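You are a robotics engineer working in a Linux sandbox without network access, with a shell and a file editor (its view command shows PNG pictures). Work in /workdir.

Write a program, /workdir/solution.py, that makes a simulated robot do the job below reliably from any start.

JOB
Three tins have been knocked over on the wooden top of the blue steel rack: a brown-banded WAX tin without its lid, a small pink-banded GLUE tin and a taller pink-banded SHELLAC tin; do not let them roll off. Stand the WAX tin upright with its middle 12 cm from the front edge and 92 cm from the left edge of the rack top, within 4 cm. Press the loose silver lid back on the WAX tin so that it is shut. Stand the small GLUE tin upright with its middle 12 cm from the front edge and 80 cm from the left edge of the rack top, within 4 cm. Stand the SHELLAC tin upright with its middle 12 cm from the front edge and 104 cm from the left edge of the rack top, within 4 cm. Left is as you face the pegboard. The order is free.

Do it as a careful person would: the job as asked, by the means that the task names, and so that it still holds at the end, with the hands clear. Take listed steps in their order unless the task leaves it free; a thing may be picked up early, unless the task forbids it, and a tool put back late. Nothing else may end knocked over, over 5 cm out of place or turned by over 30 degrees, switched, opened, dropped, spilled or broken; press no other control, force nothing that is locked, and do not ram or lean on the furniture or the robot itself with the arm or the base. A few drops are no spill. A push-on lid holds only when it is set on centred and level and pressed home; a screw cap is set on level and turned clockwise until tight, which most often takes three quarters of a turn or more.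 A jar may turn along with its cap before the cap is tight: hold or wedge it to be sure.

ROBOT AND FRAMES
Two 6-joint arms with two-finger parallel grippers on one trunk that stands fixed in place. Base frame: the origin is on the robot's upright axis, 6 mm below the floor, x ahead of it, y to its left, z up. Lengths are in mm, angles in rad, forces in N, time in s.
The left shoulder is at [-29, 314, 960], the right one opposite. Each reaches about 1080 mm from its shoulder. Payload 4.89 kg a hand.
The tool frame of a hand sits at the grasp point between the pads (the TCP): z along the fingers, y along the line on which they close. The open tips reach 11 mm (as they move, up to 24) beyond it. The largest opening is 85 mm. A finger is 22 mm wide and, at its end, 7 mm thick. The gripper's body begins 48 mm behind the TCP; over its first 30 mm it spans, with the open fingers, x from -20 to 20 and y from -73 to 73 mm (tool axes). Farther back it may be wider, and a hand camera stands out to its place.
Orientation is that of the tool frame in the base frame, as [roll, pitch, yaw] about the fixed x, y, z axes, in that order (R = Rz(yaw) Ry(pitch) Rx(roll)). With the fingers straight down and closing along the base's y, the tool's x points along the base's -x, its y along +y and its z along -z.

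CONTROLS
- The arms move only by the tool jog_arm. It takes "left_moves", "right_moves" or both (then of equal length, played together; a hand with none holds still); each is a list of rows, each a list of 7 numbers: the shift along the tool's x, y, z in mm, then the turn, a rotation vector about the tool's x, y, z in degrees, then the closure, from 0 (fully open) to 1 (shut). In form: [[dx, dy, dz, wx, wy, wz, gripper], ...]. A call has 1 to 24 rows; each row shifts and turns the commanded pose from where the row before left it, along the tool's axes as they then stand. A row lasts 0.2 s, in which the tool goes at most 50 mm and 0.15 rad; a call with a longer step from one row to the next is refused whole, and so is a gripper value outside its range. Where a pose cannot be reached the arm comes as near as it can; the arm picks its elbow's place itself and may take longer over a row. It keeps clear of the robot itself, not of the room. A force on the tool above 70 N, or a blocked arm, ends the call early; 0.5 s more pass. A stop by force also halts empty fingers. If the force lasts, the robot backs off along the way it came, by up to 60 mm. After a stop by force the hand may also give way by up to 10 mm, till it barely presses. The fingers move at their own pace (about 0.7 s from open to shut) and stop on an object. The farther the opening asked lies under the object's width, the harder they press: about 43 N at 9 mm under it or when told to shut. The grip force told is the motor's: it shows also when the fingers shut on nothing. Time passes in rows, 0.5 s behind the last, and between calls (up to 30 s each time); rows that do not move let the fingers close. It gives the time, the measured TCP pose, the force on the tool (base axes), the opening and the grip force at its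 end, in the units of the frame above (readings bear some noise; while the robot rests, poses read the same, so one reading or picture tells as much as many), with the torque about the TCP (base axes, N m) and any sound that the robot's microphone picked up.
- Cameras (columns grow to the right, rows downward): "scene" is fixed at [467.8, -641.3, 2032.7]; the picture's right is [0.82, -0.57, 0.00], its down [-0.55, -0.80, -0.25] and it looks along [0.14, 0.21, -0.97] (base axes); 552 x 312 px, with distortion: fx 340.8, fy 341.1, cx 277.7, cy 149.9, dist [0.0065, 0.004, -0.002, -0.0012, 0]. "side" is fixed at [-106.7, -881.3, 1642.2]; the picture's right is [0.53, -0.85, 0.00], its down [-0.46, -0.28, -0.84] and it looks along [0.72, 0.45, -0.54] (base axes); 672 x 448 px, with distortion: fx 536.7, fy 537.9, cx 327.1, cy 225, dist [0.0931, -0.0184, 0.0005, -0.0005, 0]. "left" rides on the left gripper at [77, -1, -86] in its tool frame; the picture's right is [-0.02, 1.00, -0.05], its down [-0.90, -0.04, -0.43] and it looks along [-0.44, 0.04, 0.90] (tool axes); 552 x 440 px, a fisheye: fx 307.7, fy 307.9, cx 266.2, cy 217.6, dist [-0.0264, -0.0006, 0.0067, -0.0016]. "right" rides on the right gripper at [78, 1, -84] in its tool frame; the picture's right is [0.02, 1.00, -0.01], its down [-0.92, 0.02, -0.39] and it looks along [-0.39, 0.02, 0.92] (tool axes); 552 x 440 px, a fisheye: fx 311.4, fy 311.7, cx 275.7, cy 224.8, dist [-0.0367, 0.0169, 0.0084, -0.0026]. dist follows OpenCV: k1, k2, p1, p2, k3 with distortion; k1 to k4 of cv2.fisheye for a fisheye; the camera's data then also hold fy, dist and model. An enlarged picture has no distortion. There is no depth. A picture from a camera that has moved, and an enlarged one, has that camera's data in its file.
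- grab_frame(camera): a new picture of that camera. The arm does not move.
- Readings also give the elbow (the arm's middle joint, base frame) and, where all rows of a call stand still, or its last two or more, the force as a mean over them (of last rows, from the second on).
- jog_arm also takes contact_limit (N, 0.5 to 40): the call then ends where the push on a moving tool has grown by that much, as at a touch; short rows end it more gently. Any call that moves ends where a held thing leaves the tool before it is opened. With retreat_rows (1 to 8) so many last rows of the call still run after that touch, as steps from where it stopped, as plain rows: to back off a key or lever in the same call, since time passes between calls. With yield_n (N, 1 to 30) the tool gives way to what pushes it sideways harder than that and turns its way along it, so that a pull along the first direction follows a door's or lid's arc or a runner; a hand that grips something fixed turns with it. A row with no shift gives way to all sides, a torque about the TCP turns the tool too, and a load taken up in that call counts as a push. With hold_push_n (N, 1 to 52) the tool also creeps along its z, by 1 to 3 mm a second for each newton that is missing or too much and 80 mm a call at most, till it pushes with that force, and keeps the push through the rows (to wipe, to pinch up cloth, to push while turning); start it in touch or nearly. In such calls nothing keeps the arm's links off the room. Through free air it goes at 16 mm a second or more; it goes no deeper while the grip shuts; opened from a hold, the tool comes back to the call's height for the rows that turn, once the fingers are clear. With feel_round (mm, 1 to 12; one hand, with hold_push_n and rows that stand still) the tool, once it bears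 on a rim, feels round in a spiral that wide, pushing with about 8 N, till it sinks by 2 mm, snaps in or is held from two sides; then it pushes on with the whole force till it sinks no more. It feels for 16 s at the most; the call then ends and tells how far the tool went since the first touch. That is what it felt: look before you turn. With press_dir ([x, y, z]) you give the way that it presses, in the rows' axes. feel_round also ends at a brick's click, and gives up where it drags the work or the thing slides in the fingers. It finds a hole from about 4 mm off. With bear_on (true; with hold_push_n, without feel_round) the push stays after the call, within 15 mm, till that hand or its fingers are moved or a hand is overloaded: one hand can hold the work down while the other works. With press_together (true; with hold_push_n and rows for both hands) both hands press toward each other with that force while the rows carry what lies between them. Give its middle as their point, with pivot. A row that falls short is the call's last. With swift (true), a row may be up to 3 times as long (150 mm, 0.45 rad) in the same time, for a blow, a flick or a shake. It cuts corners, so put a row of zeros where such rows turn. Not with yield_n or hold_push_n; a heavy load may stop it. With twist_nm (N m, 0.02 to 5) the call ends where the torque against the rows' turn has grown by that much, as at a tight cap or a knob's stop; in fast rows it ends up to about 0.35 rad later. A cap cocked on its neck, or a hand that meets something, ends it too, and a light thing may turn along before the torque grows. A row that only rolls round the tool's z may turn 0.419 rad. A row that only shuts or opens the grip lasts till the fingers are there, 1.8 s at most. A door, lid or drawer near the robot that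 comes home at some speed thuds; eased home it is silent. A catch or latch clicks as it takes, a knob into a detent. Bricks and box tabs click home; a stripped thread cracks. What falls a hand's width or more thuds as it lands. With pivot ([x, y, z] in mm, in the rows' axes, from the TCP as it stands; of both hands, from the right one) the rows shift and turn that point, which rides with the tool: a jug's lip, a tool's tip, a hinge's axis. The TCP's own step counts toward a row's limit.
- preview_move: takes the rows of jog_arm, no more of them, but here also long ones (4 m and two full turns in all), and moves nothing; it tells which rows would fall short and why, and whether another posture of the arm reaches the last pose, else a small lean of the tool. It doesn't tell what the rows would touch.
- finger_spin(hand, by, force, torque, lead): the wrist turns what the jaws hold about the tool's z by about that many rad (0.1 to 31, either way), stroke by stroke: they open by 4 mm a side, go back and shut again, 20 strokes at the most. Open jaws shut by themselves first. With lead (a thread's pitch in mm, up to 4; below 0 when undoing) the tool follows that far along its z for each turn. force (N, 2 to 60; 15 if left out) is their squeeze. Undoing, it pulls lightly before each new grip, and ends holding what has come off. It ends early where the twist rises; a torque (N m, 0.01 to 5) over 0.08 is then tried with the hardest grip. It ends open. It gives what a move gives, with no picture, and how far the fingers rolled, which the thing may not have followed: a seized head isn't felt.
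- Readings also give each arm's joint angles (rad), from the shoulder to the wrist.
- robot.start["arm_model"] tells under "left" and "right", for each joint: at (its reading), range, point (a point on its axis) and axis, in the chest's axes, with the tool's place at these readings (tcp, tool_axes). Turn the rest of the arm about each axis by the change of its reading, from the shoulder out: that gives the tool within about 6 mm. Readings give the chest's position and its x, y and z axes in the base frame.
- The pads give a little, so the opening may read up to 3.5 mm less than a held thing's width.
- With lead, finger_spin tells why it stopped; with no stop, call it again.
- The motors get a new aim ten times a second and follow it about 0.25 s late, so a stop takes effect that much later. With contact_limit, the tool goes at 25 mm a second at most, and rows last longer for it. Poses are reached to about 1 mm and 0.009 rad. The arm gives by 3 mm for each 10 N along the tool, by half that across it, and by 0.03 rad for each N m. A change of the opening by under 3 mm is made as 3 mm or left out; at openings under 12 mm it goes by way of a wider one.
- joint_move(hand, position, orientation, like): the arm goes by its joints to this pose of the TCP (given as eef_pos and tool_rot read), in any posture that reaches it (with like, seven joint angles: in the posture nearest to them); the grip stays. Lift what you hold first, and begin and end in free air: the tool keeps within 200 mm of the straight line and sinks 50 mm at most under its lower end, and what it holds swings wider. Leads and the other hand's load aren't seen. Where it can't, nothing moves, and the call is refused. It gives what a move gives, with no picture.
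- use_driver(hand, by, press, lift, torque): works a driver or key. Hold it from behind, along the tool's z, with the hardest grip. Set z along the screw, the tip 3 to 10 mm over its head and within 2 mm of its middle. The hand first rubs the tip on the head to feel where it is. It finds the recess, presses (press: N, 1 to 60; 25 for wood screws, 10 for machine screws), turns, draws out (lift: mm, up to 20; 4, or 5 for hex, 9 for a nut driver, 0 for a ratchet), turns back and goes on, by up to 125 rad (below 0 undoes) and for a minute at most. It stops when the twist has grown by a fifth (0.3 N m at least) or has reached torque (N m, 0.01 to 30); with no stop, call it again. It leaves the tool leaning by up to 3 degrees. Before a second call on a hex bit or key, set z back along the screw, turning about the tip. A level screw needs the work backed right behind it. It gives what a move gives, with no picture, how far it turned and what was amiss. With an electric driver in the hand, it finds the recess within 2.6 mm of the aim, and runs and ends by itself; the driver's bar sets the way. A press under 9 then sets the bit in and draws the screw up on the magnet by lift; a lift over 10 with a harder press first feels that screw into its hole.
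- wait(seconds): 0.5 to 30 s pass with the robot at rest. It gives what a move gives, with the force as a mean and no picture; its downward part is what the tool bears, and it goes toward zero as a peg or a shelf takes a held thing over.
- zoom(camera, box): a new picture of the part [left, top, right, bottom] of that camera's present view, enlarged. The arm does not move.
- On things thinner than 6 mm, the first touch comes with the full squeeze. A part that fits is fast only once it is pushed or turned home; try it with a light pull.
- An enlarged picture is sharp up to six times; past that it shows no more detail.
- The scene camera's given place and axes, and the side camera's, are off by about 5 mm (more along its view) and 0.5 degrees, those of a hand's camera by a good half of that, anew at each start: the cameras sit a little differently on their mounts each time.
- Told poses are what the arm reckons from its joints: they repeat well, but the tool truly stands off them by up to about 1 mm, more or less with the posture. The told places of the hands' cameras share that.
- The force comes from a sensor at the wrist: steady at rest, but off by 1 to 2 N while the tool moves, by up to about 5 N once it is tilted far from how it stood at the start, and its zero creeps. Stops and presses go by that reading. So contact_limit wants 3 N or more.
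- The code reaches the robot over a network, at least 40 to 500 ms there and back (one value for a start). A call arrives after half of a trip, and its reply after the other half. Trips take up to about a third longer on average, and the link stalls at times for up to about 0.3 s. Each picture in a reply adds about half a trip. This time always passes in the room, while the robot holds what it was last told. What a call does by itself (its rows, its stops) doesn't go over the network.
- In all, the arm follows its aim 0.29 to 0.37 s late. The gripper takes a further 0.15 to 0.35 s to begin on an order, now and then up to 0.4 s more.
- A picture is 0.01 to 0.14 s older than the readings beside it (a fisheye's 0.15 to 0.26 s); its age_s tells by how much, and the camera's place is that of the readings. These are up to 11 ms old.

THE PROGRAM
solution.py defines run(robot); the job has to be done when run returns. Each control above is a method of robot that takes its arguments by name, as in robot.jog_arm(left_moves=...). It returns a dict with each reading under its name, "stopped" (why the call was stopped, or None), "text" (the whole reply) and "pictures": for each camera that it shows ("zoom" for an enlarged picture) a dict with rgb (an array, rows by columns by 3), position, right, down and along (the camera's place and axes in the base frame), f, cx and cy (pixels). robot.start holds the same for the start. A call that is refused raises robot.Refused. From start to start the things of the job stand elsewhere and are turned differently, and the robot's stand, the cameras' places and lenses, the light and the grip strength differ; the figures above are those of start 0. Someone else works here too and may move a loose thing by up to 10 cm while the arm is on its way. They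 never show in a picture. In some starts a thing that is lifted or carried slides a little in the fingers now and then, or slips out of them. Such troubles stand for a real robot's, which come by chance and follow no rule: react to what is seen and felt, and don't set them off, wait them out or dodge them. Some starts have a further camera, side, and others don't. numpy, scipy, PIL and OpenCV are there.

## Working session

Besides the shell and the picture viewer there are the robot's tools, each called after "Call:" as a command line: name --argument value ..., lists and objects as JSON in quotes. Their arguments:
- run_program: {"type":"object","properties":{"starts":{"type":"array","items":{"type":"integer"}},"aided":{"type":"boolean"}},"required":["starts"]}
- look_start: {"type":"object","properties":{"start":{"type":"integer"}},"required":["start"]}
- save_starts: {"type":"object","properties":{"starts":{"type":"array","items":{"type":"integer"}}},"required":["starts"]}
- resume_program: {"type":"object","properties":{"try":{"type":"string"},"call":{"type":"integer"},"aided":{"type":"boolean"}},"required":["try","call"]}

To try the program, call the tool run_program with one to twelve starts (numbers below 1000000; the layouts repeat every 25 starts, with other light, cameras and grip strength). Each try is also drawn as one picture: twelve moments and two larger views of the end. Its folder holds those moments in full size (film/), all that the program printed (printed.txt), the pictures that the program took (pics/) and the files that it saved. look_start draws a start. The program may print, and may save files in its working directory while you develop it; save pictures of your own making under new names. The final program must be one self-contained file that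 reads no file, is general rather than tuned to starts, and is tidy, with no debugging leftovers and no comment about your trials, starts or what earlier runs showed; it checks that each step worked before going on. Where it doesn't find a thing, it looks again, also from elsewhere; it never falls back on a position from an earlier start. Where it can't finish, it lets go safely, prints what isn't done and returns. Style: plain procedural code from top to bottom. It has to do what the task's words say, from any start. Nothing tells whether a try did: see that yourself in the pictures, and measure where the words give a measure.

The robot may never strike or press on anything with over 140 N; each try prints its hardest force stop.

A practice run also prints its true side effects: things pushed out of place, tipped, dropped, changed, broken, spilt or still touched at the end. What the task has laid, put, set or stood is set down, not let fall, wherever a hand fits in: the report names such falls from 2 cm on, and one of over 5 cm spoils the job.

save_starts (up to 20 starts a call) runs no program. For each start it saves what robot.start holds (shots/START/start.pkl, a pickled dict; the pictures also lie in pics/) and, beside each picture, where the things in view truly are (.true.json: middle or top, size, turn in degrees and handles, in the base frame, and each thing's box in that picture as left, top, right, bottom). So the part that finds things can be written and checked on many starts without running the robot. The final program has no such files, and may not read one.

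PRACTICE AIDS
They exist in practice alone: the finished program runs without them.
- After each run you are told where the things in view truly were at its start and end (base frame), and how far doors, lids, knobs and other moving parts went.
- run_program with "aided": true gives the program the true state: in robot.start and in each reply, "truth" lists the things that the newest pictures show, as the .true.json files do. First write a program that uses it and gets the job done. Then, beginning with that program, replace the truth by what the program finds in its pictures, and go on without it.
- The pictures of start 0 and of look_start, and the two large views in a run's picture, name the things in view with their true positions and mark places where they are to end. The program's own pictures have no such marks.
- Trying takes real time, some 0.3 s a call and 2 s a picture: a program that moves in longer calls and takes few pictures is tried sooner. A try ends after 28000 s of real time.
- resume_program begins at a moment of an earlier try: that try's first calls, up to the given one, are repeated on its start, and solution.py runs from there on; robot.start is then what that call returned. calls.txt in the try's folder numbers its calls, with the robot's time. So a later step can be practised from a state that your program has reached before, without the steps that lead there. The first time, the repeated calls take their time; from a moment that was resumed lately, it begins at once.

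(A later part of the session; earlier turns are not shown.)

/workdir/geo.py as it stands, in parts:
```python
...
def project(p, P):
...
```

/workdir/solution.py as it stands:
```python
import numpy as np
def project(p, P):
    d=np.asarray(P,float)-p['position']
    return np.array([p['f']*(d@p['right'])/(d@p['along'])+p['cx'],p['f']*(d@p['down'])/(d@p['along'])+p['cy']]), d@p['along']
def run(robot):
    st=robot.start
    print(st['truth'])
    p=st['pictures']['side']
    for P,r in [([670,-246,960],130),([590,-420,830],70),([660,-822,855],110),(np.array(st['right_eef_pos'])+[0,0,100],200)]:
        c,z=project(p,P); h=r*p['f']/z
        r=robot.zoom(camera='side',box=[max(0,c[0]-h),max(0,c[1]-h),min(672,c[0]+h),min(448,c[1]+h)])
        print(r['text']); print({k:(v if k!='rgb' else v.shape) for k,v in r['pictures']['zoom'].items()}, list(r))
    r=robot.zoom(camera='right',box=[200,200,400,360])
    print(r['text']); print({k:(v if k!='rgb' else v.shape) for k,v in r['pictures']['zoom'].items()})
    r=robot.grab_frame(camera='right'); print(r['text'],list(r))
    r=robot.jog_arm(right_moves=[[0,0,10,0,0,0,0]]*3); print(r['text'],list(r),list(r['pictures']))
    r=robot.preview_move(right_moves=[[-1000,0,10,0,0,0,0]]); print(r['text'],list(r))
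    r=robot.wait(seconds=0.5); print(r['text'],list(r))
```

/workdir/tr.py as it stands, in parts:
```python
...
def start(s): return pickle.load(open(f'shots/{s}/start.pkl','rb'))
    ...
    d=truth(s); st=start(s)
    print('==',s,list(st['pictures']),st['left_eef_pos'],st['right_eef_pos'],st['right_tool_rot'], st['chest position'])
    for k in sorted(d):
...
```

View /tmp/a.png

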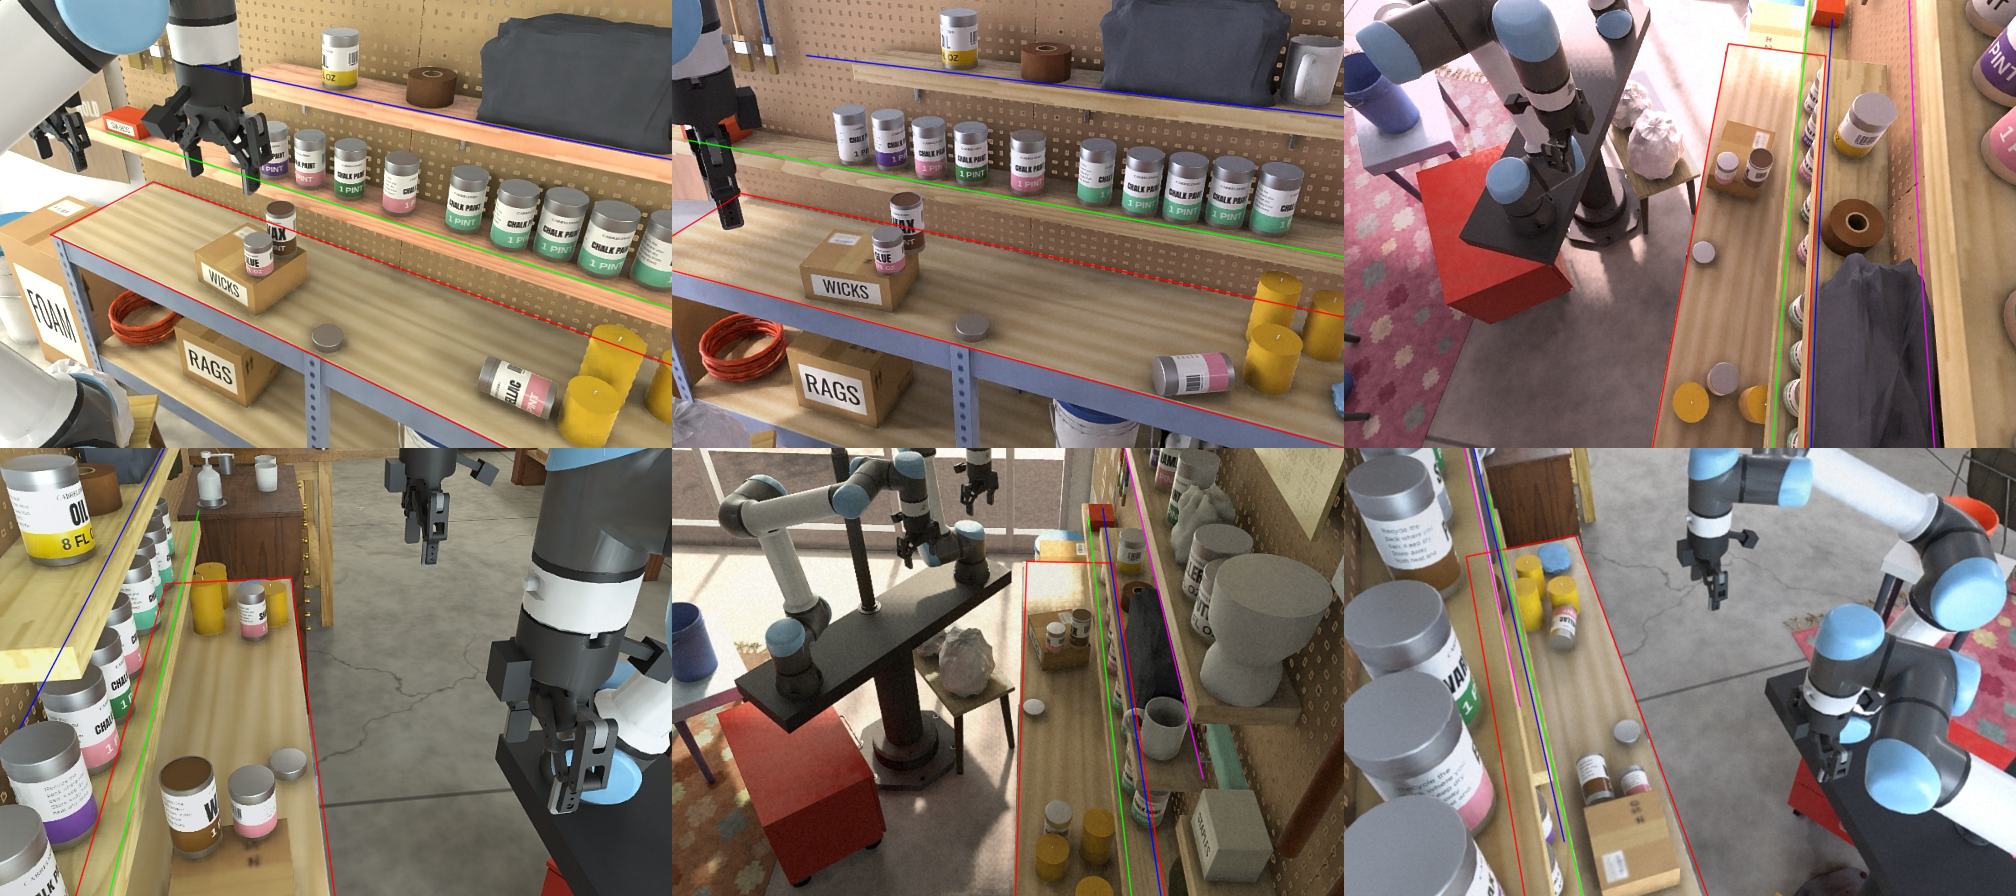

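```bash
mkdir -p /workdir/src; cd /workdir; cat > src/10_head.py <<'E'
"""Stand three tins on their places on the rack top and press the lid onto the WAX tin.

Lengths are in mm. Poses are 4 x 4 matrices. Unless a name says otherwise they are given in the
rack frame: origin at the top's front left corner, x along the front edge, y toward the
pegboard, z up. The dict `job` carries the robot, its latest readings and all that was seen.
"""
import itertools

import cv2
import numpy as np
from scipy import ndimage
from scipy.optimize import least_squares
from scipy.spatial.transform import Rotation

HANDS = ("left", "right")
X, Y, Z = np.eye(3)

# The arms: foot of the right one in the base frame (the left is its mirror image) and links.
ARM_FOOT = np.array([60.0, -420.0, 960.0])
UPPER_ARM, FOREARM, WRIST_ASIDE, WRIST_LINK, TOOL_LENGTH = 425.0, 392.0, 134.0, 100.0, 242.0
JOINT_LOW = np.array([-2.2, -1.3, 0.12, -1.1, 0.3, -2.98])
JOINT_HIGH = np.array([2.2, 1.9, 2.7, 3.3, 2.84, 2.98])
FULL_OPENING = 85.0
E
cat > src/20_geom.py <<'E'


# ---------------------------------------------------------------- geometry

def unit(v):
    return v / (np.linalg.norm(v, axis=-1, keepdims=True) + 1e-12)


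def dot(a, b):
    return (a * b).sum(-1)


def turn(axis, angle):
    """Rotation matrices about an axis, one for each angle."""
    vectors = np.asarray(angle, float)[..., None] * axis
    return Rotation.from_rotvec(vectors.reshape(-1, 3)).as_matrix().reshape(vectors.shape + (3,))


def make_pose(rotation, position):
    rotation, position = np.asarray(rotation, float), np.asarray(position, float)
    pose = np.zeros(np.broadcast_shapes(rotation.shape[:-2], position.shape[:-1]) + (4, 4))
    pose[..., :3, :3], pose[..., :3, 3], pose[..., 3, 3] = rotation, position, 1
    return pose


def shift(offset):
    return make_pose(np.eye(3), offset)


def inverse(pose):
    back = np.swapaxes(pose[..., :3, :3], -1, -2)
    return make_pose(back, -(back @ pose[..., :3, 3:])[..., 0])


def transform(pose, points):
    return points @ np.swapaxes(pose[..., :3, :3], -1, -2) + pose[..., None, :3, 3]


def frame(z_axis, x_hint):
    """The rotation with this z axis whose x axis is nearest to the hint."""
    z_axis = unit(z_axis)
    y_axis = unit(np.cross(z_axis, x_hint))
    return np.stack([np.cross(y_axis, z_axis), y_axis, z_axis + 0 * y_axis], -1)


def pose_step(start, end):
    """Shift and rotation vector from one pose to another, in the axes of the first."""
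    step = inverse(start) @ end
    return step[:3, 3], Rotation.from_matrix(step[:3, :3]).as_rotvec()


def straight(start, end, stride, swing=0.12):
    """Poses after `start` on the straight way to `end`, at most stride mm and swing rad apart."""
    offset, spin = pose_step(start, end)
    count = int(max(np.linalg.norm(offset) / stride, np.linalg.norm(spin) / swing)) + 1
    share = np.arange(1, count + 1) / count
    return start @ make_pose(turn(spin, share), share[:, None] * offset)


# ---------------------------------------------------------------- arm kinematics

def mirror(hand):
    return np.diag([1.0, -1.0 if hand == "left" else 1.0, 1.0, 1.0])


def arm_plane(yaw):
    """Directions along and across the upright plane in which an arm bends."""
    zero = np.zeros_like(yaw)
    return (np.stack([np.cos(yaw), np.sin(yaw), zero], -1),
            np.stack([-np.sin(yaw), np.cos(yaw), zero], -1))


def solve_joints(job, hand, poses):
    """Joint angles for tool poses, and whether they are well within the joints' ranges."""
    tool = mirror(hand) @ job["rack"] @ poses @ mirror(hand)
    tool_x, tool_z = tool[..., :3, 0], tool[..., :3, 2]
    wrist = tool[..., :3, 3] - TOOL_LENGTH * tool_z - ARM_FOOT
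    radius = np.maximum(np.hypot(wrist[..., 0], wrist[..., 1]), WRIST_ASIDE)
    yaw = np.arctan2(wrist[..., 1], wrist[..., 0]) - np.arcsin(WRIST_ASIDE / radius)
    along, across = arm_plane(yaw)
    link = unit(np.cross(tool_z, across))
    fore_end = wrist - WRIST_LINK * link
    out, up = dot(fore_end, along), fore_end[..., 2]
    cosine = (out ** 2 + up ** 2 - UPPER_ARM ** 2 - FOREARM ** 2) / (2 * UPPER_ARM * FOREARM)
    elbow = np.arccos(np.clip(cosine, -1, 1))
    shoulder = np.arctan2(out, up) - np.arctan2(FOREARM * np.sin(elbow),
                                                UPPER_ARM + FOREARM * np.cos(elbow))
    pitch = shoulder + elbow + np.arctan2(link[..., 2], dot(link, along))
    pitch = (pitch + 1.5) % (2 * np.pi) - 1.5
    bend = np.arccos(np.clip(dot(tool_z, across), -1, 1))
    roll = np.arctan2(dot(tool_x, np.cross(link, tool_z)), -dot(tool_x, link))
    joints = np.stack([yaw, shoulder, elbow, pitch, bend, roll], -1)
    return joints, ((joints > JOINT_LOW) & (joints < JOINT_HIGH)).all(-1) & (radius > 190)


def arm_links(job, hand, joints):
    """Tool poses for joint angles, and the links as (one end, other end, radius, ball count)."""
    yaw, shoulder, elbow, pitch, bend, roll = (joints[..., i, None] for i in range(6))
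    along, across = arm_plane(yaw[..., 0])
    knee = ARM_FOOT + UPPER_ARM * (np.sin(shoulder) * along + np.cos(shoulder) * Z)
    fore_end = knee + FOREARM * (np.sin(shoulder + elbow) * along + np.cos(shoulder + elbow) * Z)
    link = np.cos(shoulder + elbow - pitch) * along - np.sin(shoulder + elbow - pitch) * Z
    corner = fore_end + WRIST_ASIDE * across
    tool_z = np.cos(bend) * across + np.sin(bend) * np.cross(across, link)
    tool_x = np.sin(roll) * np.cross(link, tool_z) - np.cos(roll) * link
    tool = make_pose(frame(tool_z, tool_x), corner + WRIST_LINK * link + TOOL_LENGTH * tool_z)
    links = [(ARM_FOOT + 138 * across, knee + 138 * across, 66, 6),
             (knee + 7 * across, fore_end + 7 * across, 52, 9),
             (fore_end - 20 * across, corner, 48, 4),
             (corner - 25 * link, corner + 60 * link, 48, 3)]
    to_rack = inverse(job["rack"]) @ mirror(hand)
    centres = np.concatenate([np.linspace(a, b, n, axis=-2) for a, b, _, n in links], -2)
    radii = np.concatenate([np.full(n, float(r)) for _, _, r, n in links])
    return to_rack @ tool @ mirror(hand), transform(to_rack, centres), radii
E
cat > build.py <<'E'
import sys,glob
parts=sorted(glob.glob('/workdir/src/[0-9]*.py'))
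txt=''.join(open(p).read() for p in parts)
open('/workdir/lib.py','w').write(txt)
for extra in sys.argv[1:]: txt+='\n\n'+open(extra).read()
open('/workdir/solution.py','w').write(txt)
E
python3 build.py; python3 - <<'E'
from lib import *; from tr import start
job={'rack':np.eye(4)}
for s in range(0,40,5):
    st=start(s)
    for h in HANDS:
        T=make_pose(Rotation.from_euler('xyz',st[h+'_tool_rot']).as_matrix(),st[h+'_eef_pos'])
        q,ok=solve_joints(job,h,T); q0=np.delete(st[h+'_joint angles'],2)
        T2=arm_links(job,h,q0)[0]
        p=st['pictures'][h]
        print(s,h,ok,np.abs(q-q0).max().round(4),(T2-T)[:3,3].round(1),np.abs(T2-T)[:3,:3].max().round(4), transform(inverse(T),p['position'][None]).round(1),(p['along']@T[:3,:3]).round(2),st['arm_model'][h]['point'][0])
E
mkdir -p dev; cat > dev/grip.py <<'E'
def tp(r,h): return make_pose(Rotation.from_euler('xyz',r[h+'_tool_rot']).as_matrix(),r[h+'_eef_pos'])
def mv(robot,r,h,T,g=0):
    job={'rack':np.eye(4)}
    q0=np.delete(r[h+'_joint angles'],2); q1,ok=solve_joints(job,h,T); print(q1,ok)
    ps=arm_links(job,h,np.linspace(q0,q1,int(np.abs(q1-q0).max()/0.08)+3)[1:])[0]
    cur=tp(r,h); rows=[]
    for P in ps:
        for p in straight(cur,P,45):
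            a,b=pose_step(cur,p); rows.append([*a,*np.degrees(b),g]); cur=p
    rows+=[[0]*6+[g]]*3
    for i in range(0,len(rows),24): r=robot.jog_arm(**{h+'_moves':np.array(rows[i:i+24]).tolist()}); print(r['stopped'],r['t'],len(rows))
    print(pose_step(tp(r,h),T), r[h+'_opening'],r[h+'_wrist_force'])
    return r
def run(robot):
    import pickle
    r=robot.start; out=[]
    r=mv(robot,r,'left',make_pose(frame(np.array([0,-0.92,-0.39]),-Z),[380,-60,1290]))
    for yaw,g in [(0,0),(90,0),(90,0.2),(90,0.5),(90,1)]:
        r=mv(robot,r,'right',make_pose(turn(Z,np.radians(yaw))@frame(-Z,-X),[380,-400,1190]),g)
        z=robot.zoom(camera='left',box=[166,117,366,317])['pictures']['zoom']
        f=robot.grab_frame(camera='left')['pictures']['left']
        s=robot.grab_frame(camera='scene')['pictures']['scene']
        out.append((r,z,f,s))
    pickle.dump(out,open('grip.pkl','wb'))
E
python3 build.py dev/grip.py
```

```text
0 left True 0.0023 [-0.3  0.5 -0.1] 0.0006 [[ 77.4  -0.2 -85.6]] [-0.44  0.04  0.9 ] [60.0, 420.0, 0.0]
0 right True 0.0015 [-0.3  0.3  0.2] 0.0016 [[ 78.1   1.4 -84. ]] [-0.39  0.02  0.92] [60.0, -420.0, 0.0]
5 left True 0.0008 [0.  0.1 0.2] 0.0006 [[ 74.4  -1.9 -82.5]] [-0.5   0.06  0.86] [60.0, 420.0, 0.0]
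5 right True 0.0015 [ 0.2 -0.7 -0.3] 0.0014 [[ 80.8   1.1 -80.2]] [-0.4  -0.02  0.92] [60.0, -420.0, 0.0]
10 left True 0.0018 [-0.5 -0.2 -0. ] 0.0008 [[ 77.3   0.1 -80. ]] [-0.5   0.03  0.87] [60.0, 420.0, 0.0]
10 right True 0.0011 [-0.5  0.4  0.1] 0.0012 [[ 79.2   2.7 -86.4]] [-0.5   0.02  0.87] [60.0, -420.0, 0.0]
15 left True 0.0021 [-0.9  0.1  0.5] 0.0004 [[ 81.1  -1.7 -82.2]] [-0.49 -0.04  0.87] [60.0, 420.0, 0.0]
15 right True 0.0011 [0.1 0.3 0.3] 0.0016 [[ 84.9   5.3 -86.3]] [-0.41 -0.03  0.91] [60.0, -420.0, 0.0]
20 left True 0.0011 [ 0.1 -0.3  0.3] 0.0016 [[ 78.1   4.7 -83.1]] [-0.39 -0.07  0.92] [60.0, 420.0, 0.0]
20 right True 0.0015 [0.1 0.2 0.4] 0.0021 [[ 79.1   4.3 -81.7]] [-0.46 -0.02  0.89] [60.0, -420.0, 0.0]
25 left True 0.0005 [ 0.  -0.1 -0.3] 0.0006 [[ 78.1  -4.6 -82. ]] [-0.47  0.04  0.88] [60.0, 420.0, 0.0]
25 right True 0.0004 [-0.   0.1  0.2] 0.0007 [[ 77.3   0.3 -82.6]] [-0.48  0.05  0.87] [60.0, -420.0, 0.0]
30 left True 0.001 [-0.3  0.   0.3] 0.0006 [[ 84.4   0.4 -86.6]] [-0.35 -0.06  0.93] [60.0, 420.0, 0.0]
30 right True 0.002 [ 0.1 -0.  -0.4] 0.0026 [[ 75.9   6.3 -81.3]] [-0.44  0.05  0.9 ] [60.0, -420.0, 0.0]
35 left True 0.0012 [ 0.1  0.5 -0. ] 0.0008 [[ 81.8   2.8 -85.4]] [-0.5  -0.04  0.87] [60.0, 420.0, 0.0]
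35 right True 0.0017 [-0.1  0.4  0.5] 0.0017 [[ 79.1   1.7 -82.6]] [-0.47  0.04  0.88] [60.0, -420.0, 0.0]
```

Call:
run_program --starts '[0]' --aided true

```text
start 0: the program ran to its end; ended at 24 s after 21 calls; force stops 0; side effects: none; picture: runs/004_start0/film.png
truly, at the start (base frame, mm): wax tin middle [715.0, -246.0, 969.0], turned -90.0 degrees; steel rack top top [730.0, -434.0, 821.0], turned -90.0 degrees; glue tin middle [630.0, -246.0, 945.0], turned -90.0 degrees; shellac tin middle [660.0, -822.0, 855.0], turned -94.0 degrees; glue tin lid middle [630.0, -246.0, 988.0], turned -90.0 degrees
truly, at the end (base frame, mm): wax tin middle [715.0, -246.0, 969.0], turned -90.0 degrees; steel rack top top [730.0, -434.0, 821.0], turned -90.0 degrees; glue tin middle [630.0, -246.0, 945.0], turned -90.0 degrees; shellac tin middle [660.0, -822.0, 855.0], turned -94.0 degrees; glue tin lid middle [630.0, -246.0, 988.0], turned -90.0 degrees; wax tin lid middle [600.0, -442.0, 831.0], turned -90.0 degrees
[ 0.34452312 -0.18501766  1.89815514  2.38588655  0.52247272 -0.82736728] True
None 5.5 24
(array([-0.43203358, -0.00088062,  0.25168672]), array([0.00135766, 0.00115429, 0.00124775])) 85.3 [-1.8, 2.0, 1.4]
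[-0.36875175 -0.46303065  1.79757608  1.33454543  1.57079633 -0.36875175] True
None 8.1 9
(array([0.40063655, 0.39940313, 0.09983731]), array([-4.07346324e-04, -3.24380861e-07, -1.59265357e-03])) 85.3 [0.1, 0.8, 0.2]
[-0.36875175 -0.46303065  1.79757608  1.33454543  1.57079633 -1.93954808] True
None 14.6 24
(array([-0.30027671,  0.59882136,  0.40155558]), array([0.00159445, 0.00199857, 0.00179792])) 85.3 [0.1, 1.6, -0.3]
[-0.36875175 -0.46303065  1.79757608  1.33454543  1.57079633 -1.93954808] True
None 17.4 5
(array([ 0.40209671, -0.50023434,  0.59840106]), array([0.00159445, 0.00199857, 0.00179792])) 68.4 [-0.1, 0.9, -1.2]
[-0.36875175 -0.46303065  1.79757608  1.33454543  1.57079633 -1.93954808] True
None 20.1 5
(array([ 0.00528143,  0.39550934, -0.80221224]), array([-0.00558182, -0.00302012, -0.00719526])) 42.5 [-0.5, 0.8, -0.9]
[-0.36875175 -0.46303065  1.79757608  1.33454543  1.57079633 -1.93954808] True
None 23.4 5
(array([-0.29874209, -0.69974055,  0.50111508]), array([-1.59265316e-03,  1.43046316e-06,  1.79632642e-03])) 0.0 [-0.2, 0.7, -0.9]
```

```bash
cd /workdir; python3 - <<'E'
from lib import *; from geo import project; import pickle
out=pickle.load(open('runs/004_start0/grip.pkl','rb'))
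ims=[]
for k,(r,z,f,s) in enumerate(out):
    if k==3: continue
    T=make_pose(Rotation.from_euler('xyz',r['right_tool_rot']).as_matrix(),r['right_eef_pos'])
    S=2.5
    a,b=np.meshgrid(np.arange(-100,100 if k else 130,1/S),np.arange(-320,40,1/S))
    P=np.stack([a,0*a,b] if k==0 else [0*a,a,b],-1); P=transform(T,P)
    q=project(f,P).astype('f'); im=cv2.remap(f['rgb'],q,None,1)
    q=project(z,P).astype('f'); im2=cv2.remap(z['rgb'],q,None,1); m=im2.sum(-1)>0; im[m]=im2[m]
    im=(255*(im[:,:,::-1]/255.)**0.6).astype('uint8').copy()
    for x in range(-100,130,20): cv2.line(im,(int((x+100)*S),0),(int((x+100)*S),2000),(0,200,0) if x else (0,0,255),1); cv2.putText(im,str(x),(int((x+100)*S),12),0,.4,(0,0,255))
    for x in range(-320,40,20): cv2.line(im,(0,int((x+320)*S)),(2000,int((x+320)*S)),(0,200,0) if x else (0,0,255),1); cv2.putText(im,str(x),(0,int((x+320)*S)),0,.4,(0,0,255))
    ims.append(im); print(transform(inverse(T),f['position'][None]))
cv2.imwrite('/tmp/a.png',np.hstack(ims))
E
```

```text
[[  1.91653303 449.87226615 -62.083259  ]]
[[-449.92408947    0.6886841   -60.69925397]]
[[-4.49221716e+02 -4.10371597e-01 -6.05024085e+01]]
[[-449.79945393   -0.80593478  -61.49879442]]
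```

View /tmp/a.png

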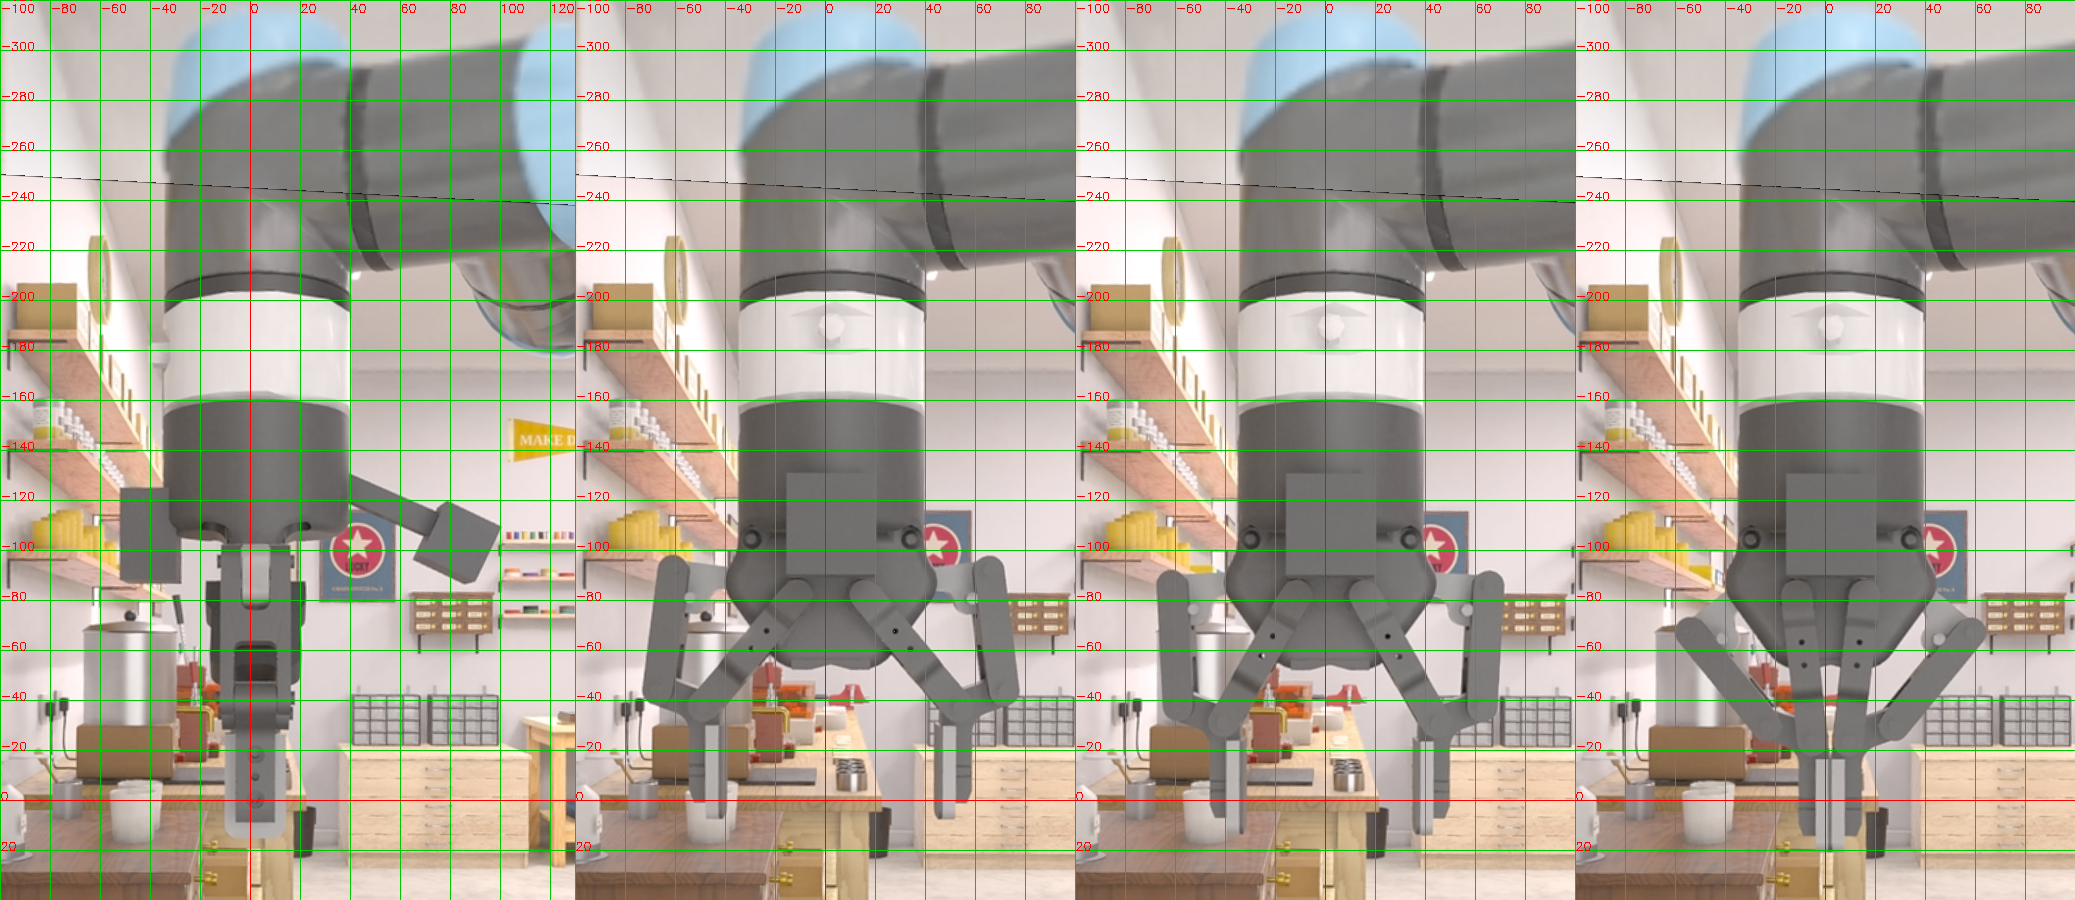

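```bash
cd /workdir; cat >> src/10_head.py <<'E'

# The furniture: the rack top, and the shelves that overhang its back.
RACK_LENGTH, RACK_DEPTH = 1690.0, 360.0
SHELF_FRONT, SHELF_UNDERSIDE = 230.0, 185.0
E
cat > src/30_coll.py <<'E'


# ---------------------------------------------------------------- clearance

def cylinder(pose, radius, height, margin=0.0):
    return {"pose": pose, "half": np.array([radius, height / 2]), "margin": margin}


def box(pose, low, high, margin=0.0):
    low, high = np.array(low, float), np.array(high, float)
    return {"pose": pose @ shift((low + high) / 2), "half": (high - low) / 2, "margin": margin}


def distance_to(solid, points):
    """Signed distance of points from a cylinder or a box."""
    x, y, z = np.moveaxis(np.abs((points - solid["pose"][:3, 3]) @ solid["pose"][:3, :3]), -1, 0)
    spans = (np.hypot(x, y), z) if len(solid["half"]) == 2 else (x, y, z)
    over = np.array([span - half for span, half in zip(spans, solid["half"])])
    return np.sqrt((np.maximum(over, 0) ** 2).sum(0)) + np.minimum(over.max(0), 0)


def tip_reach(opening):
    return np.interp(opening, [0, 42, 68, FULL_OPENING], [24, 22, 17, 11])


def hand_balls(opening):
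    """The hand as balls in the tool frame, in rows of x, y, z and radius."""
    gap, tip = opening / 2, tip_reach(opening)
    finger = [(7.5, gap + 3.5, tip - 3.5, 3.5), (2.5, gap + 3.5, tip - 3.5, 3.5),
              (4.5, gap + 7, tip - 12, 7), (4.5, gap + 7, tip - 22, 7), (4.5, gap + 7, tip - 33, 7),
              (10, gap + 10, tip - 47, 10), (6, gap + 23, tip - 52, 9),
              (6, gap / 2 + 41, tip / 2 - 67, 9), (6, 59, -83, 9),
              (13, gap * 0.6 + 10, tip * 0.6 - 58, 7), (8, 14, -61, 13), (20, 20, -108, 11)]
    balls = [(sx * x, sy * y, z, r) for x, y, z, r in finger for sx in (-1, 1) for sy in (-1, 1)]
    body = [(0, 22, -83, 21), (-41, 6, -95, 17), (-41, 6, -110, 17), (80, 6, -99, 25)]
    balls += [(x, sy * y, z, r) for x, y, z, r in body for sy in (-1, 1)]
    balls += [(0, 0, -68, 20), (52, 0, -116, 12), (0, 0, -258, 48)]
    balls += [(0, 0, z, 40) for z in (-130, -155, -180, -205, -230)]
    return np.array(balls, float)


def furniture():
    rack, end = np.eye(4), RACK_LENGTH
    return [box(rack, [0, -3, -900], [end, RACK_DEPTH, 0]),
            box(rack, [-600, RACK_DEPTH, -900], [end + 600, 900, 1500], 10),
            box(rack, [-200, SHELF_FRONT, SHELF_UNDERSIDE], [end + 200, 900, 1500], 8),
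            box(rack, [-200, SHELF_FRONT, 450], [end + 200, 900, 1500], 30)]


def clearance(job, hand, poses, opening, solids):
    """For each tool pose, the least distance of hand and arm from the solids and the robot.

    Poses that are out of reach count as -100. The joint angles come second.
    """
    joints, reachable = solve_joints(job, hand, poses)
    gaps = np.full(reachable.shape, -100.0)
    if not reachable.any():
        return gaps, joints
    _, arm, arm_radii = arm_links(job, hand, joints[reachable])
    balls = hand_balls(opening)
    centres = np.concatenate([transform(poses[reachable], balls[:, :3]), arm], -2)
    radii = np.concatenate([balls[:, 3], arm_radii + 8])
    gap = np.full(len(centres), 100.0)
    for solid in solids:
        gap = np.minimum(gap, (distance_to(solid, centres) - radii).min(-1) - solid["margin"])
    coarse = (radii > 24) | (np.arange(len(radii)) < 2)
    centres, radii = centres[:, coarse], np.maximum(radii[coarse], 25)
    base = inverse(job["rack"])
    for solid in (box(base, [-70, -540, 0], [180, 540, 800]), box(base, [-50, -30, 0], [40, 30, 1900])):
        gap = np.minimum(gap, (distance_to(solid, centres) - radii).min(-1) - 15)
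    other = other_hand(hand)
    other_tool, other_arm, _ = arm_links(job, other, joints_now(job, other))
    other_hand_line = transform(other_tool, np.outer([-20, -90, -170, -250], Z))
    for point in np.concatenate([other_arm[::2], other_hand_line]):
        gap = np.minimum(gap, (np.linalg.norm(centres - point, axis=-1) - radii).min(-1) - 95)
    gaps[reachable] = gap
    return gaps, joints


def path_clearance(job, hand, poses, opening, solids):
    """The clearances along a path; they count as -100 where the arm would have to flip."""
    gaps, joints = clearance(job, hand, poses, opening, solids)
    gaps[1:][np.abs(np.diff(joints, axis=0)).max(-1) > 0.6] = -100
    return gaps


def surroundings(job, without=()):
    return furniture() + [s for name, s in job["things"].items() if name not in without]
E
cat > src/40_move.py <<'E'


# ---------------------------------------------------------------- moving

def other_hand(hand):
    return HANDS[hand == "left"]


def tool_now(job, hand):
    state = job["state"]
    rotation = Rotation.from_euler("xyz", state[hand + "_tool_rot"]).as_matrix()
    return inverse(job["rack"]) @ make_pose(rotation, state[hand + "_eef_pos"])


def joints_now(job, hand):
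    return solve_joints(job, hand, tool_now(job, hand))[0]


def opening_now(job, hand):
    return job["state"][hand + "_opening"]


def jog(job, hand, rows, **options):
    """Play rows of shifts and turns with the present grip; tell whether all of them ran."""
    closure = float(np.clip(1 - job["opening"][hand] / FULL_OPENING, 0, 1))
    rows = [[float(value) for value in row] + [closure] for row in rows]
    for first in range(0, len(rows), 24):
        job["state"] = job["robot"].jog_arm(**{hand + "_moves": rows[first:first + 24]}, **options)
        if job["state"]["stopped"]:
            return False
    return True


def follow(job, hand, poses, stride=40.0, swing=0.13, **options):
    """Move the tool through the poses, by at most stride mm and swing rad a row."""
    poses = np.array([tool_now(job, hand), *poses])
    steps = [pose_step(a, b) for a, b in zip(poses, poses[1:])]
    effort = [max(np.linalg.norm(d) / stride, np.linalg.norm(w) / swing, 1e-6) for d, w in steps]
    clock = np.concatenate([[0], np.cumsum(effort)])
    pace = np.concatenate([[0.5], np.ones(int(clock[-1])), [0.5]])
    rows, last = [], poses[0]
    for moment in np.cumsum(pace) * clock[-1] / pace.sum():
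        leg = min(np.searchsorted(clock, moment), len(steps)) - 1
        share = (moment - clock[leg]) / effort[leg]
        pose = poses[leg] @ make_pose(turn(steps[leg][1], share), share * steps[leg][0])
        offset, spin = pose_step(last, pose)
        rows.append([*offset, *np.degrees(spin)])
        last = pose
    return jog(job, hand, rows, **options)


def move_exactly(job, hand, pose, stride=20.0, within=1.5):
    """Move straight to a pose and take out the error that remains."""
    for _ in range(3):
        if not follow(job, hand, [pose], stride):
            return False
        error = np.linalg.norm(pose_step(tool_now(job, hand), pose)[0])
        if error < within:
            break
    return error < 4


def set_grip(job, hand, opening):
    job["opening"][hand] = opening
    jog(job, hand, np.zeros((3, 6)))


def joint_line(job, hand, start, end):
    count = int(np.abs(end - start).max() / 0.04) + 2
    return arm_links(job, hand, np.linspace(start, end, count))[0]


def free_path(job, hand, goal):
    """Tool poses that take the empty hand to the goal clear of everything, or None."""
    solids, opening = surroundings(job), job["opening"][hand]
    ends = np.array([tool_now(job, hand), goal])
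    end_gaps, (start, end) = clearance(job, hand, ends, opening, solids)

    def clear(poses):
        away = np.linalg.norm(poses[:, None, :3, 3] - ends[:, :3, 3], axis=-1)
        needed = np.minimum(35, (end_gaps - 3 + 0.1 * away).min(-1))
        return (clearance(job, hand, poses, opening, solids)[0] >= needed).all()

    random = np.random.default_rng(0)
    for attempt in range(200):
        stops = [start, end]
        if attempt:
            backed = shift(random.uniform([-120, -180, 20], [40, 0, 200], (2, 3))) @ ends
            stops[1:1] = np.clip(solve_joints(job, hand, backed)[0], JOINT_LOW + 0.05, JOINT_HIGH - 0.05)
        if attempt > 30:
            middle = (stops[1] + stops[2]) / 2 + random.normal(0, 0.3, 6)
            stops.insert(2, np.clip(middle, JOINT_LOW + 0.05, JOINT_HIGH - 0.05))
        poses = np.concatenate([joint_line(job, hand, a, b) for a, b in zip(stops, stops[1:])])
        if clear(poses):
            return poses
    return None


def travel(job, hand, goal):
    poses = free_path(job, hand, goal)
    if poses is None or not follow(job, hand, poses):
        return False
    return np.linalg.norm(pose_step(tool_now(job, hand), goal)[0]) < 10


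def rest_pose(job, hand):
    """High above the arm's own side of the trunk, with the fingers down."""
    return inverse(job["rack"]) @ mirror(hand) @ make_pose(frame(-Z, -X), [350, -330, 1290]) @ mirror(hand)


def park(job, hand):
    goal = rest_pose(job, hand)
    return np.linalg.norm(pose_step(tool_now(job, hand), goal)[0]) < 20 or travel(job, hand, goal)
E
cat > src/50_cam.py <<'E'


# ---------------------------------------------------------------- cameras

def camera_pose(picture):
    """Where a picture was taken from, in the base frame."""
    return make_pose(frame(picture["along"], picture["right"]), picture["position"])


def project(view, points):
    """Pixel columns and rows of points."""
    x, y, z = np.moveaxis((points - view["pose"][:3, 3]) @ view["pose"][:3, :3], -1, 0)
    aside, k = np.hypot(x, y) + 1e-9, view.get("dist", np.zeros(5))
    if view.get("model") == "fisheye":
        angle = np.minimum(np.arctan2(aside, z), 1.4)
        scale = angle * np.polyval([k[3], k[2], k[1], k[0], 1], angle ** 2) / aside
    else:
        slope = np.minimum(aside / np.maximum(z, 1e-3), 1.6)
        scale = slope * np.polyval([k[4], k[1], k[0], 1], slope ** 2) / aside
    return np.stack([view["f"] * scale * x + view["cx"],
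                     view.get("fy", view["f"]) * scale * y + view["cy"]], -1)


def viewing_pose(job, hand, eye, target):
    """A clear tool pose whose camera sees the target from near the eye point, and its cost."""
    offsets = np.array(list(itertools.product((0, -60, -120, -200, -300, 60), (0, -50, -110, -180), (0, -60, 60))))
    eyes = np.array(eye, float) + offsets
    rolls = np.radians([0, -20, 20, -45, 45, -70, 70])
    past_fingers = turn(X, -0.2)
    cameras = make_pose(frame(target - eyes, -X)[:, None] @ turn(Z, rolls) @ past_fingers, eyes[:, None])
    poses = cameras @ inverse(job["mount"][hand])
    gaps, joints = clearance(job, hand, poses, FULL_OPENING, surroundings(job))
    cost = np.linalg.norm(offsets, axis=-1)[:, None] + 70 * np.abs(rolls)
    cost += 200 * np.maximum(0, 0.6 - joints[..., 2]) + 200 * np.maximum(0, 0.6 - np.sin(joints[..., 4]))
    cost[gaps < 40] = np.inf
    best = np.unravel_index(cost.argmin(), cost.shape)
    return poses[best], cost[best]
E
cat > dev/collect.py <<'E'
def run(robot):
    import pickle
    st=robot.start
    r=[t for t in st['truth'] if t['name']=='steel rack top'][0]
    R=turn(Z,np.radians(r['yaw'])); rack=make_pose(R,np.array(r['top'])-R@[845,180,0])
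    job=dict(robot=robot,state=st,rack=np.eye(4),opening={h:85. for h in HANDS},things={})
    job['mount']={h:inverse(tool_now(job,h))@camera_pose(st['pictures'][h]) for h in HANDS}
    job['rack']=rack
    job['things']['unseen']=box(np.eye(4),[0,0,0],[1690,360,230])
    out=[]
    print(park(job,'right'))
    for eye,target in [((150,-150,420),(150,100,0)),((480,-110,420),(600,130,30)),((700,40,470),(720,120,30)),((880,-130,400),(820,130,30)),((1080,30,450),(1150,120,0)),((1300,-110,400),(1280,130,0))]:
        c={h:viewing_pose(job,h,eye,np.array(target)) for h in HANDS}
        h='left' if eye[0]<600 else 'right' if eye[0]>800 else min(HANDS,key=lambda h:np.linalg.norm(transform(inverse(rack)@mirror(h),ARM_FOOT[None])[0]-eye))
        a=park(job,other_hand(h))
        P,cost=viewing_pose(job,h,eye,np.array(target))
        ok=cost<1e9 and travel(job,h,P)
        print(h,a,ok,round(cost) if cost<1e9 else cost,job['state']['stopped'],end='; ')
        r=robot.grab_frame(camera=h); out.append((h,r['pictures'][h],tool_now(job,h),r['truth']))
    pickle.dump(dict(start=st,rack=rack,views=out),open('views.pkl','wb'))
E
python3 build.py dev/collect.py; python3 - <<'E'
from lib import *; from tr import start
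ims=[]
for s in (2,9,8):
    p=start(s)['pictures']['side']; p['pose']=camera_pose(p); im=p['rgb'][:,:,::-1].copy()
    for lo,hi in (([-70, -540, 760], [180, 540, 800]),([-50, -30, 800], [40, 30, 1500])):
        c=np.array(list(itertools.product(*zip(lo,hi))),float)
        for a in c:
            for b in c:
                if (a!=b).sum()==1: cv2.polylines(im,[np.int32(project(p,np.linspace(a,b,30)))],False,(0,255,0))
    ims.append(im)
cv2.imwrite('/tmp/a.png',cv2.resize(np.hstack(ims),None,fx=.7,fy=.7,interpolation=3))
E
```

```text
(no output)
```

View /tmp/a.png

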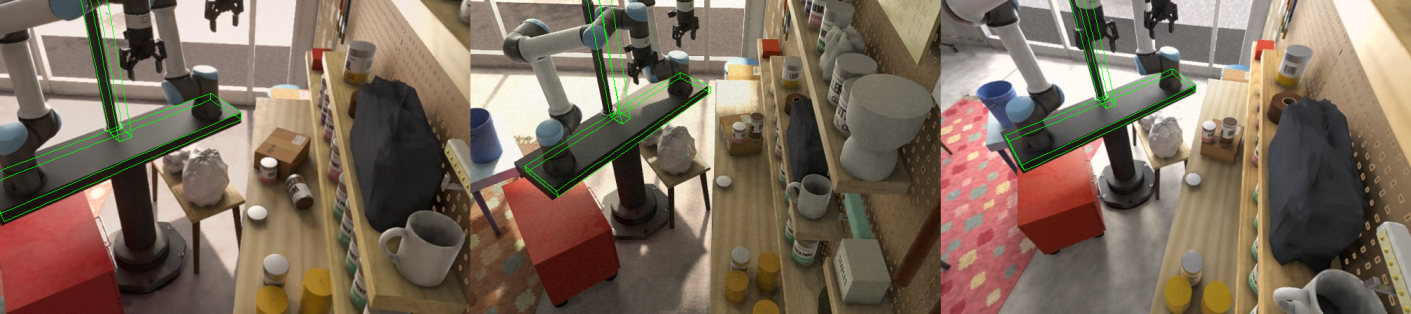

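Call:
run_program --starts '[14,20]' --aided true

```text
start 14: the program ran to its end; ended at 21 s after 14 calls; force stops 0; side effects: none; picture: runs/005_start14/film.png
truly, at the start (base frame, mm): wax tin middle [677.0, -295.0, 854.0], turned 0.0 degrees; steel rack top top [720.0, -409.0, 820.0], turned -90.0 degrees; glue tin middle [604.0, -279.0, 851.0], turned -9.0 degrees; shellac tin middle [649.0, -855.0, 874.0], turned -90.0 degrees
truly, at the end (base frame, mm): wax tin middle [677.0, -295.0, 854.0], turned 0.0 degrees; steel rack top top [720.0, -409.0, 820.0], turned -90.0 degrees; glue tin middle [604.0, -279.0, 851.0], turned -9.0 degrees; shellac tin middle [649.0, -855.0, 874.0], turned -90.0 degrees; shellac tin lid middle [649.0, -855.0, 937.0], turned -90.0 degrees; chalk paint tin lid middle [832.0, -934.0, 1147.0], turned -109.0 degrees; chalk paint tin lid middle [834.0, -769.0, 1147.0], turned -92.0 degrees; chalk paint tin lid middle [847.0, -852.0, 1147.0], turned -24.0 degrees; chalk paint tin middle [832.0, -934.0, 1084.0], turned -109.0 degrees; beeswax candle middle [603.0, -925.0, 862.0], turned -75.0 degrees; chalk paint tin middle [834.0, -769.0, 1084.0], turned -92.0 degrees; chalk paint tin middle [847.0, -852.0, 1084.0], turned -24.0 degrees; mug middle [803.0, -947.0, 1333.0], turned 165.0 degrees; chalk paint tin lid middle [831.0, -687.0, 1147.0], turned -68.0 degrees; chalk paint tin middle [831.0, -687.0, 1084.0], turned -68.0 degrees; beeswax candle middle [765.0, -900.0, 885.0], turned -48.0 degrees
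True
left True True 0 None; left True True 0 None; right True True 50 None; right True True 0 None; right True True 50 None; right True True 0 None;

start 20: the simulator could not run this start; take another
```

```bash
cd /workdir; sed -i 's/box(base, \[-70, -540, 0\], \[180, 540, 800\]), box(base, \[-50, -30, 0\], \[40, 30, 1900\])/box(base, [-110, -540, 0], [170, 540, 800]), box(base, [-85, -30, 0], [-20, 30, 1900])/' src/30_coll.py; python3 build.py dev/collect.py; python3 - <<'E'
import pickle,cv2,numpy as np
d=pickle.load(open('runs/005_start14/views.pkl','rb'))
ims=[v[1]['rgb'][::-1,::-1,::-1] for v in d['views']]
cv2.imwrite('/tmp/a.png',np.vstack([np.hstack(ims[:3]),np.hstack(ims[3:6])]))
print({t['name']:t.get('size') for v in d['views'] for t in v[3]})
print([t for t in d['views'][-1][3] if 'candle' in t['name']])
E
```

```text
{'wax tin': [67.0, 67.0, 120.0], 'steel rack top': [1610.0, 280.0], 'glue tin': [61.0, 61.0, 73.0], 'shellac tin': [67.0, 67.0, 108.0], 'screws box': [145.0, 96.0, 49.0], 'medium paint brush': [36.0, 18.0, 224.0], 'narrow paint brush': [26.0, 18.0, 224.0], 'wide paint brush': [50.0, 18.0, 224.0], 'chalk paint tin lid': [72.0, 72.0, 17.0], 'chalk paint tin': [71.0, 71.0, 108.0], 'wicks box': [185.0, 162.0, 95.0], 'oil tin': [73.0, 73.0, 90.0], 'glue tin lid': [62.0, 62.0, 12.0], 'oil tin lid': [74.0, 74.0, 14.0], 'webbing roll': [85.0, 87.0, 50.0], 'wax tin lid': [68.0, 68.0, 19.0], 'grey tool bag': None, 'shellac tin lid': [68.0, 68.0, 17.0], 'beeswax candle': [84.0, 84.0, 130.0], 'mug': [124.0, 83.0, 102.0]}
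[{'name': 'beeswax candle', 'centre': [603.0, -925.0, 862.0], 'size': [75.0, 75.0, 83.0], 'yaw': -75.0, 'tilt': 0, 'foot_top_z': [820.0, 904.0]}, {'name': 'beeswax candle', 'centre': [765.0, -900.0, 885.0], 'size': [84.0, 84.0, 130.0], 'yaw': -48.0, 'tilt': 0, 'foot_top_z': [820.0, 950.0]}]
```

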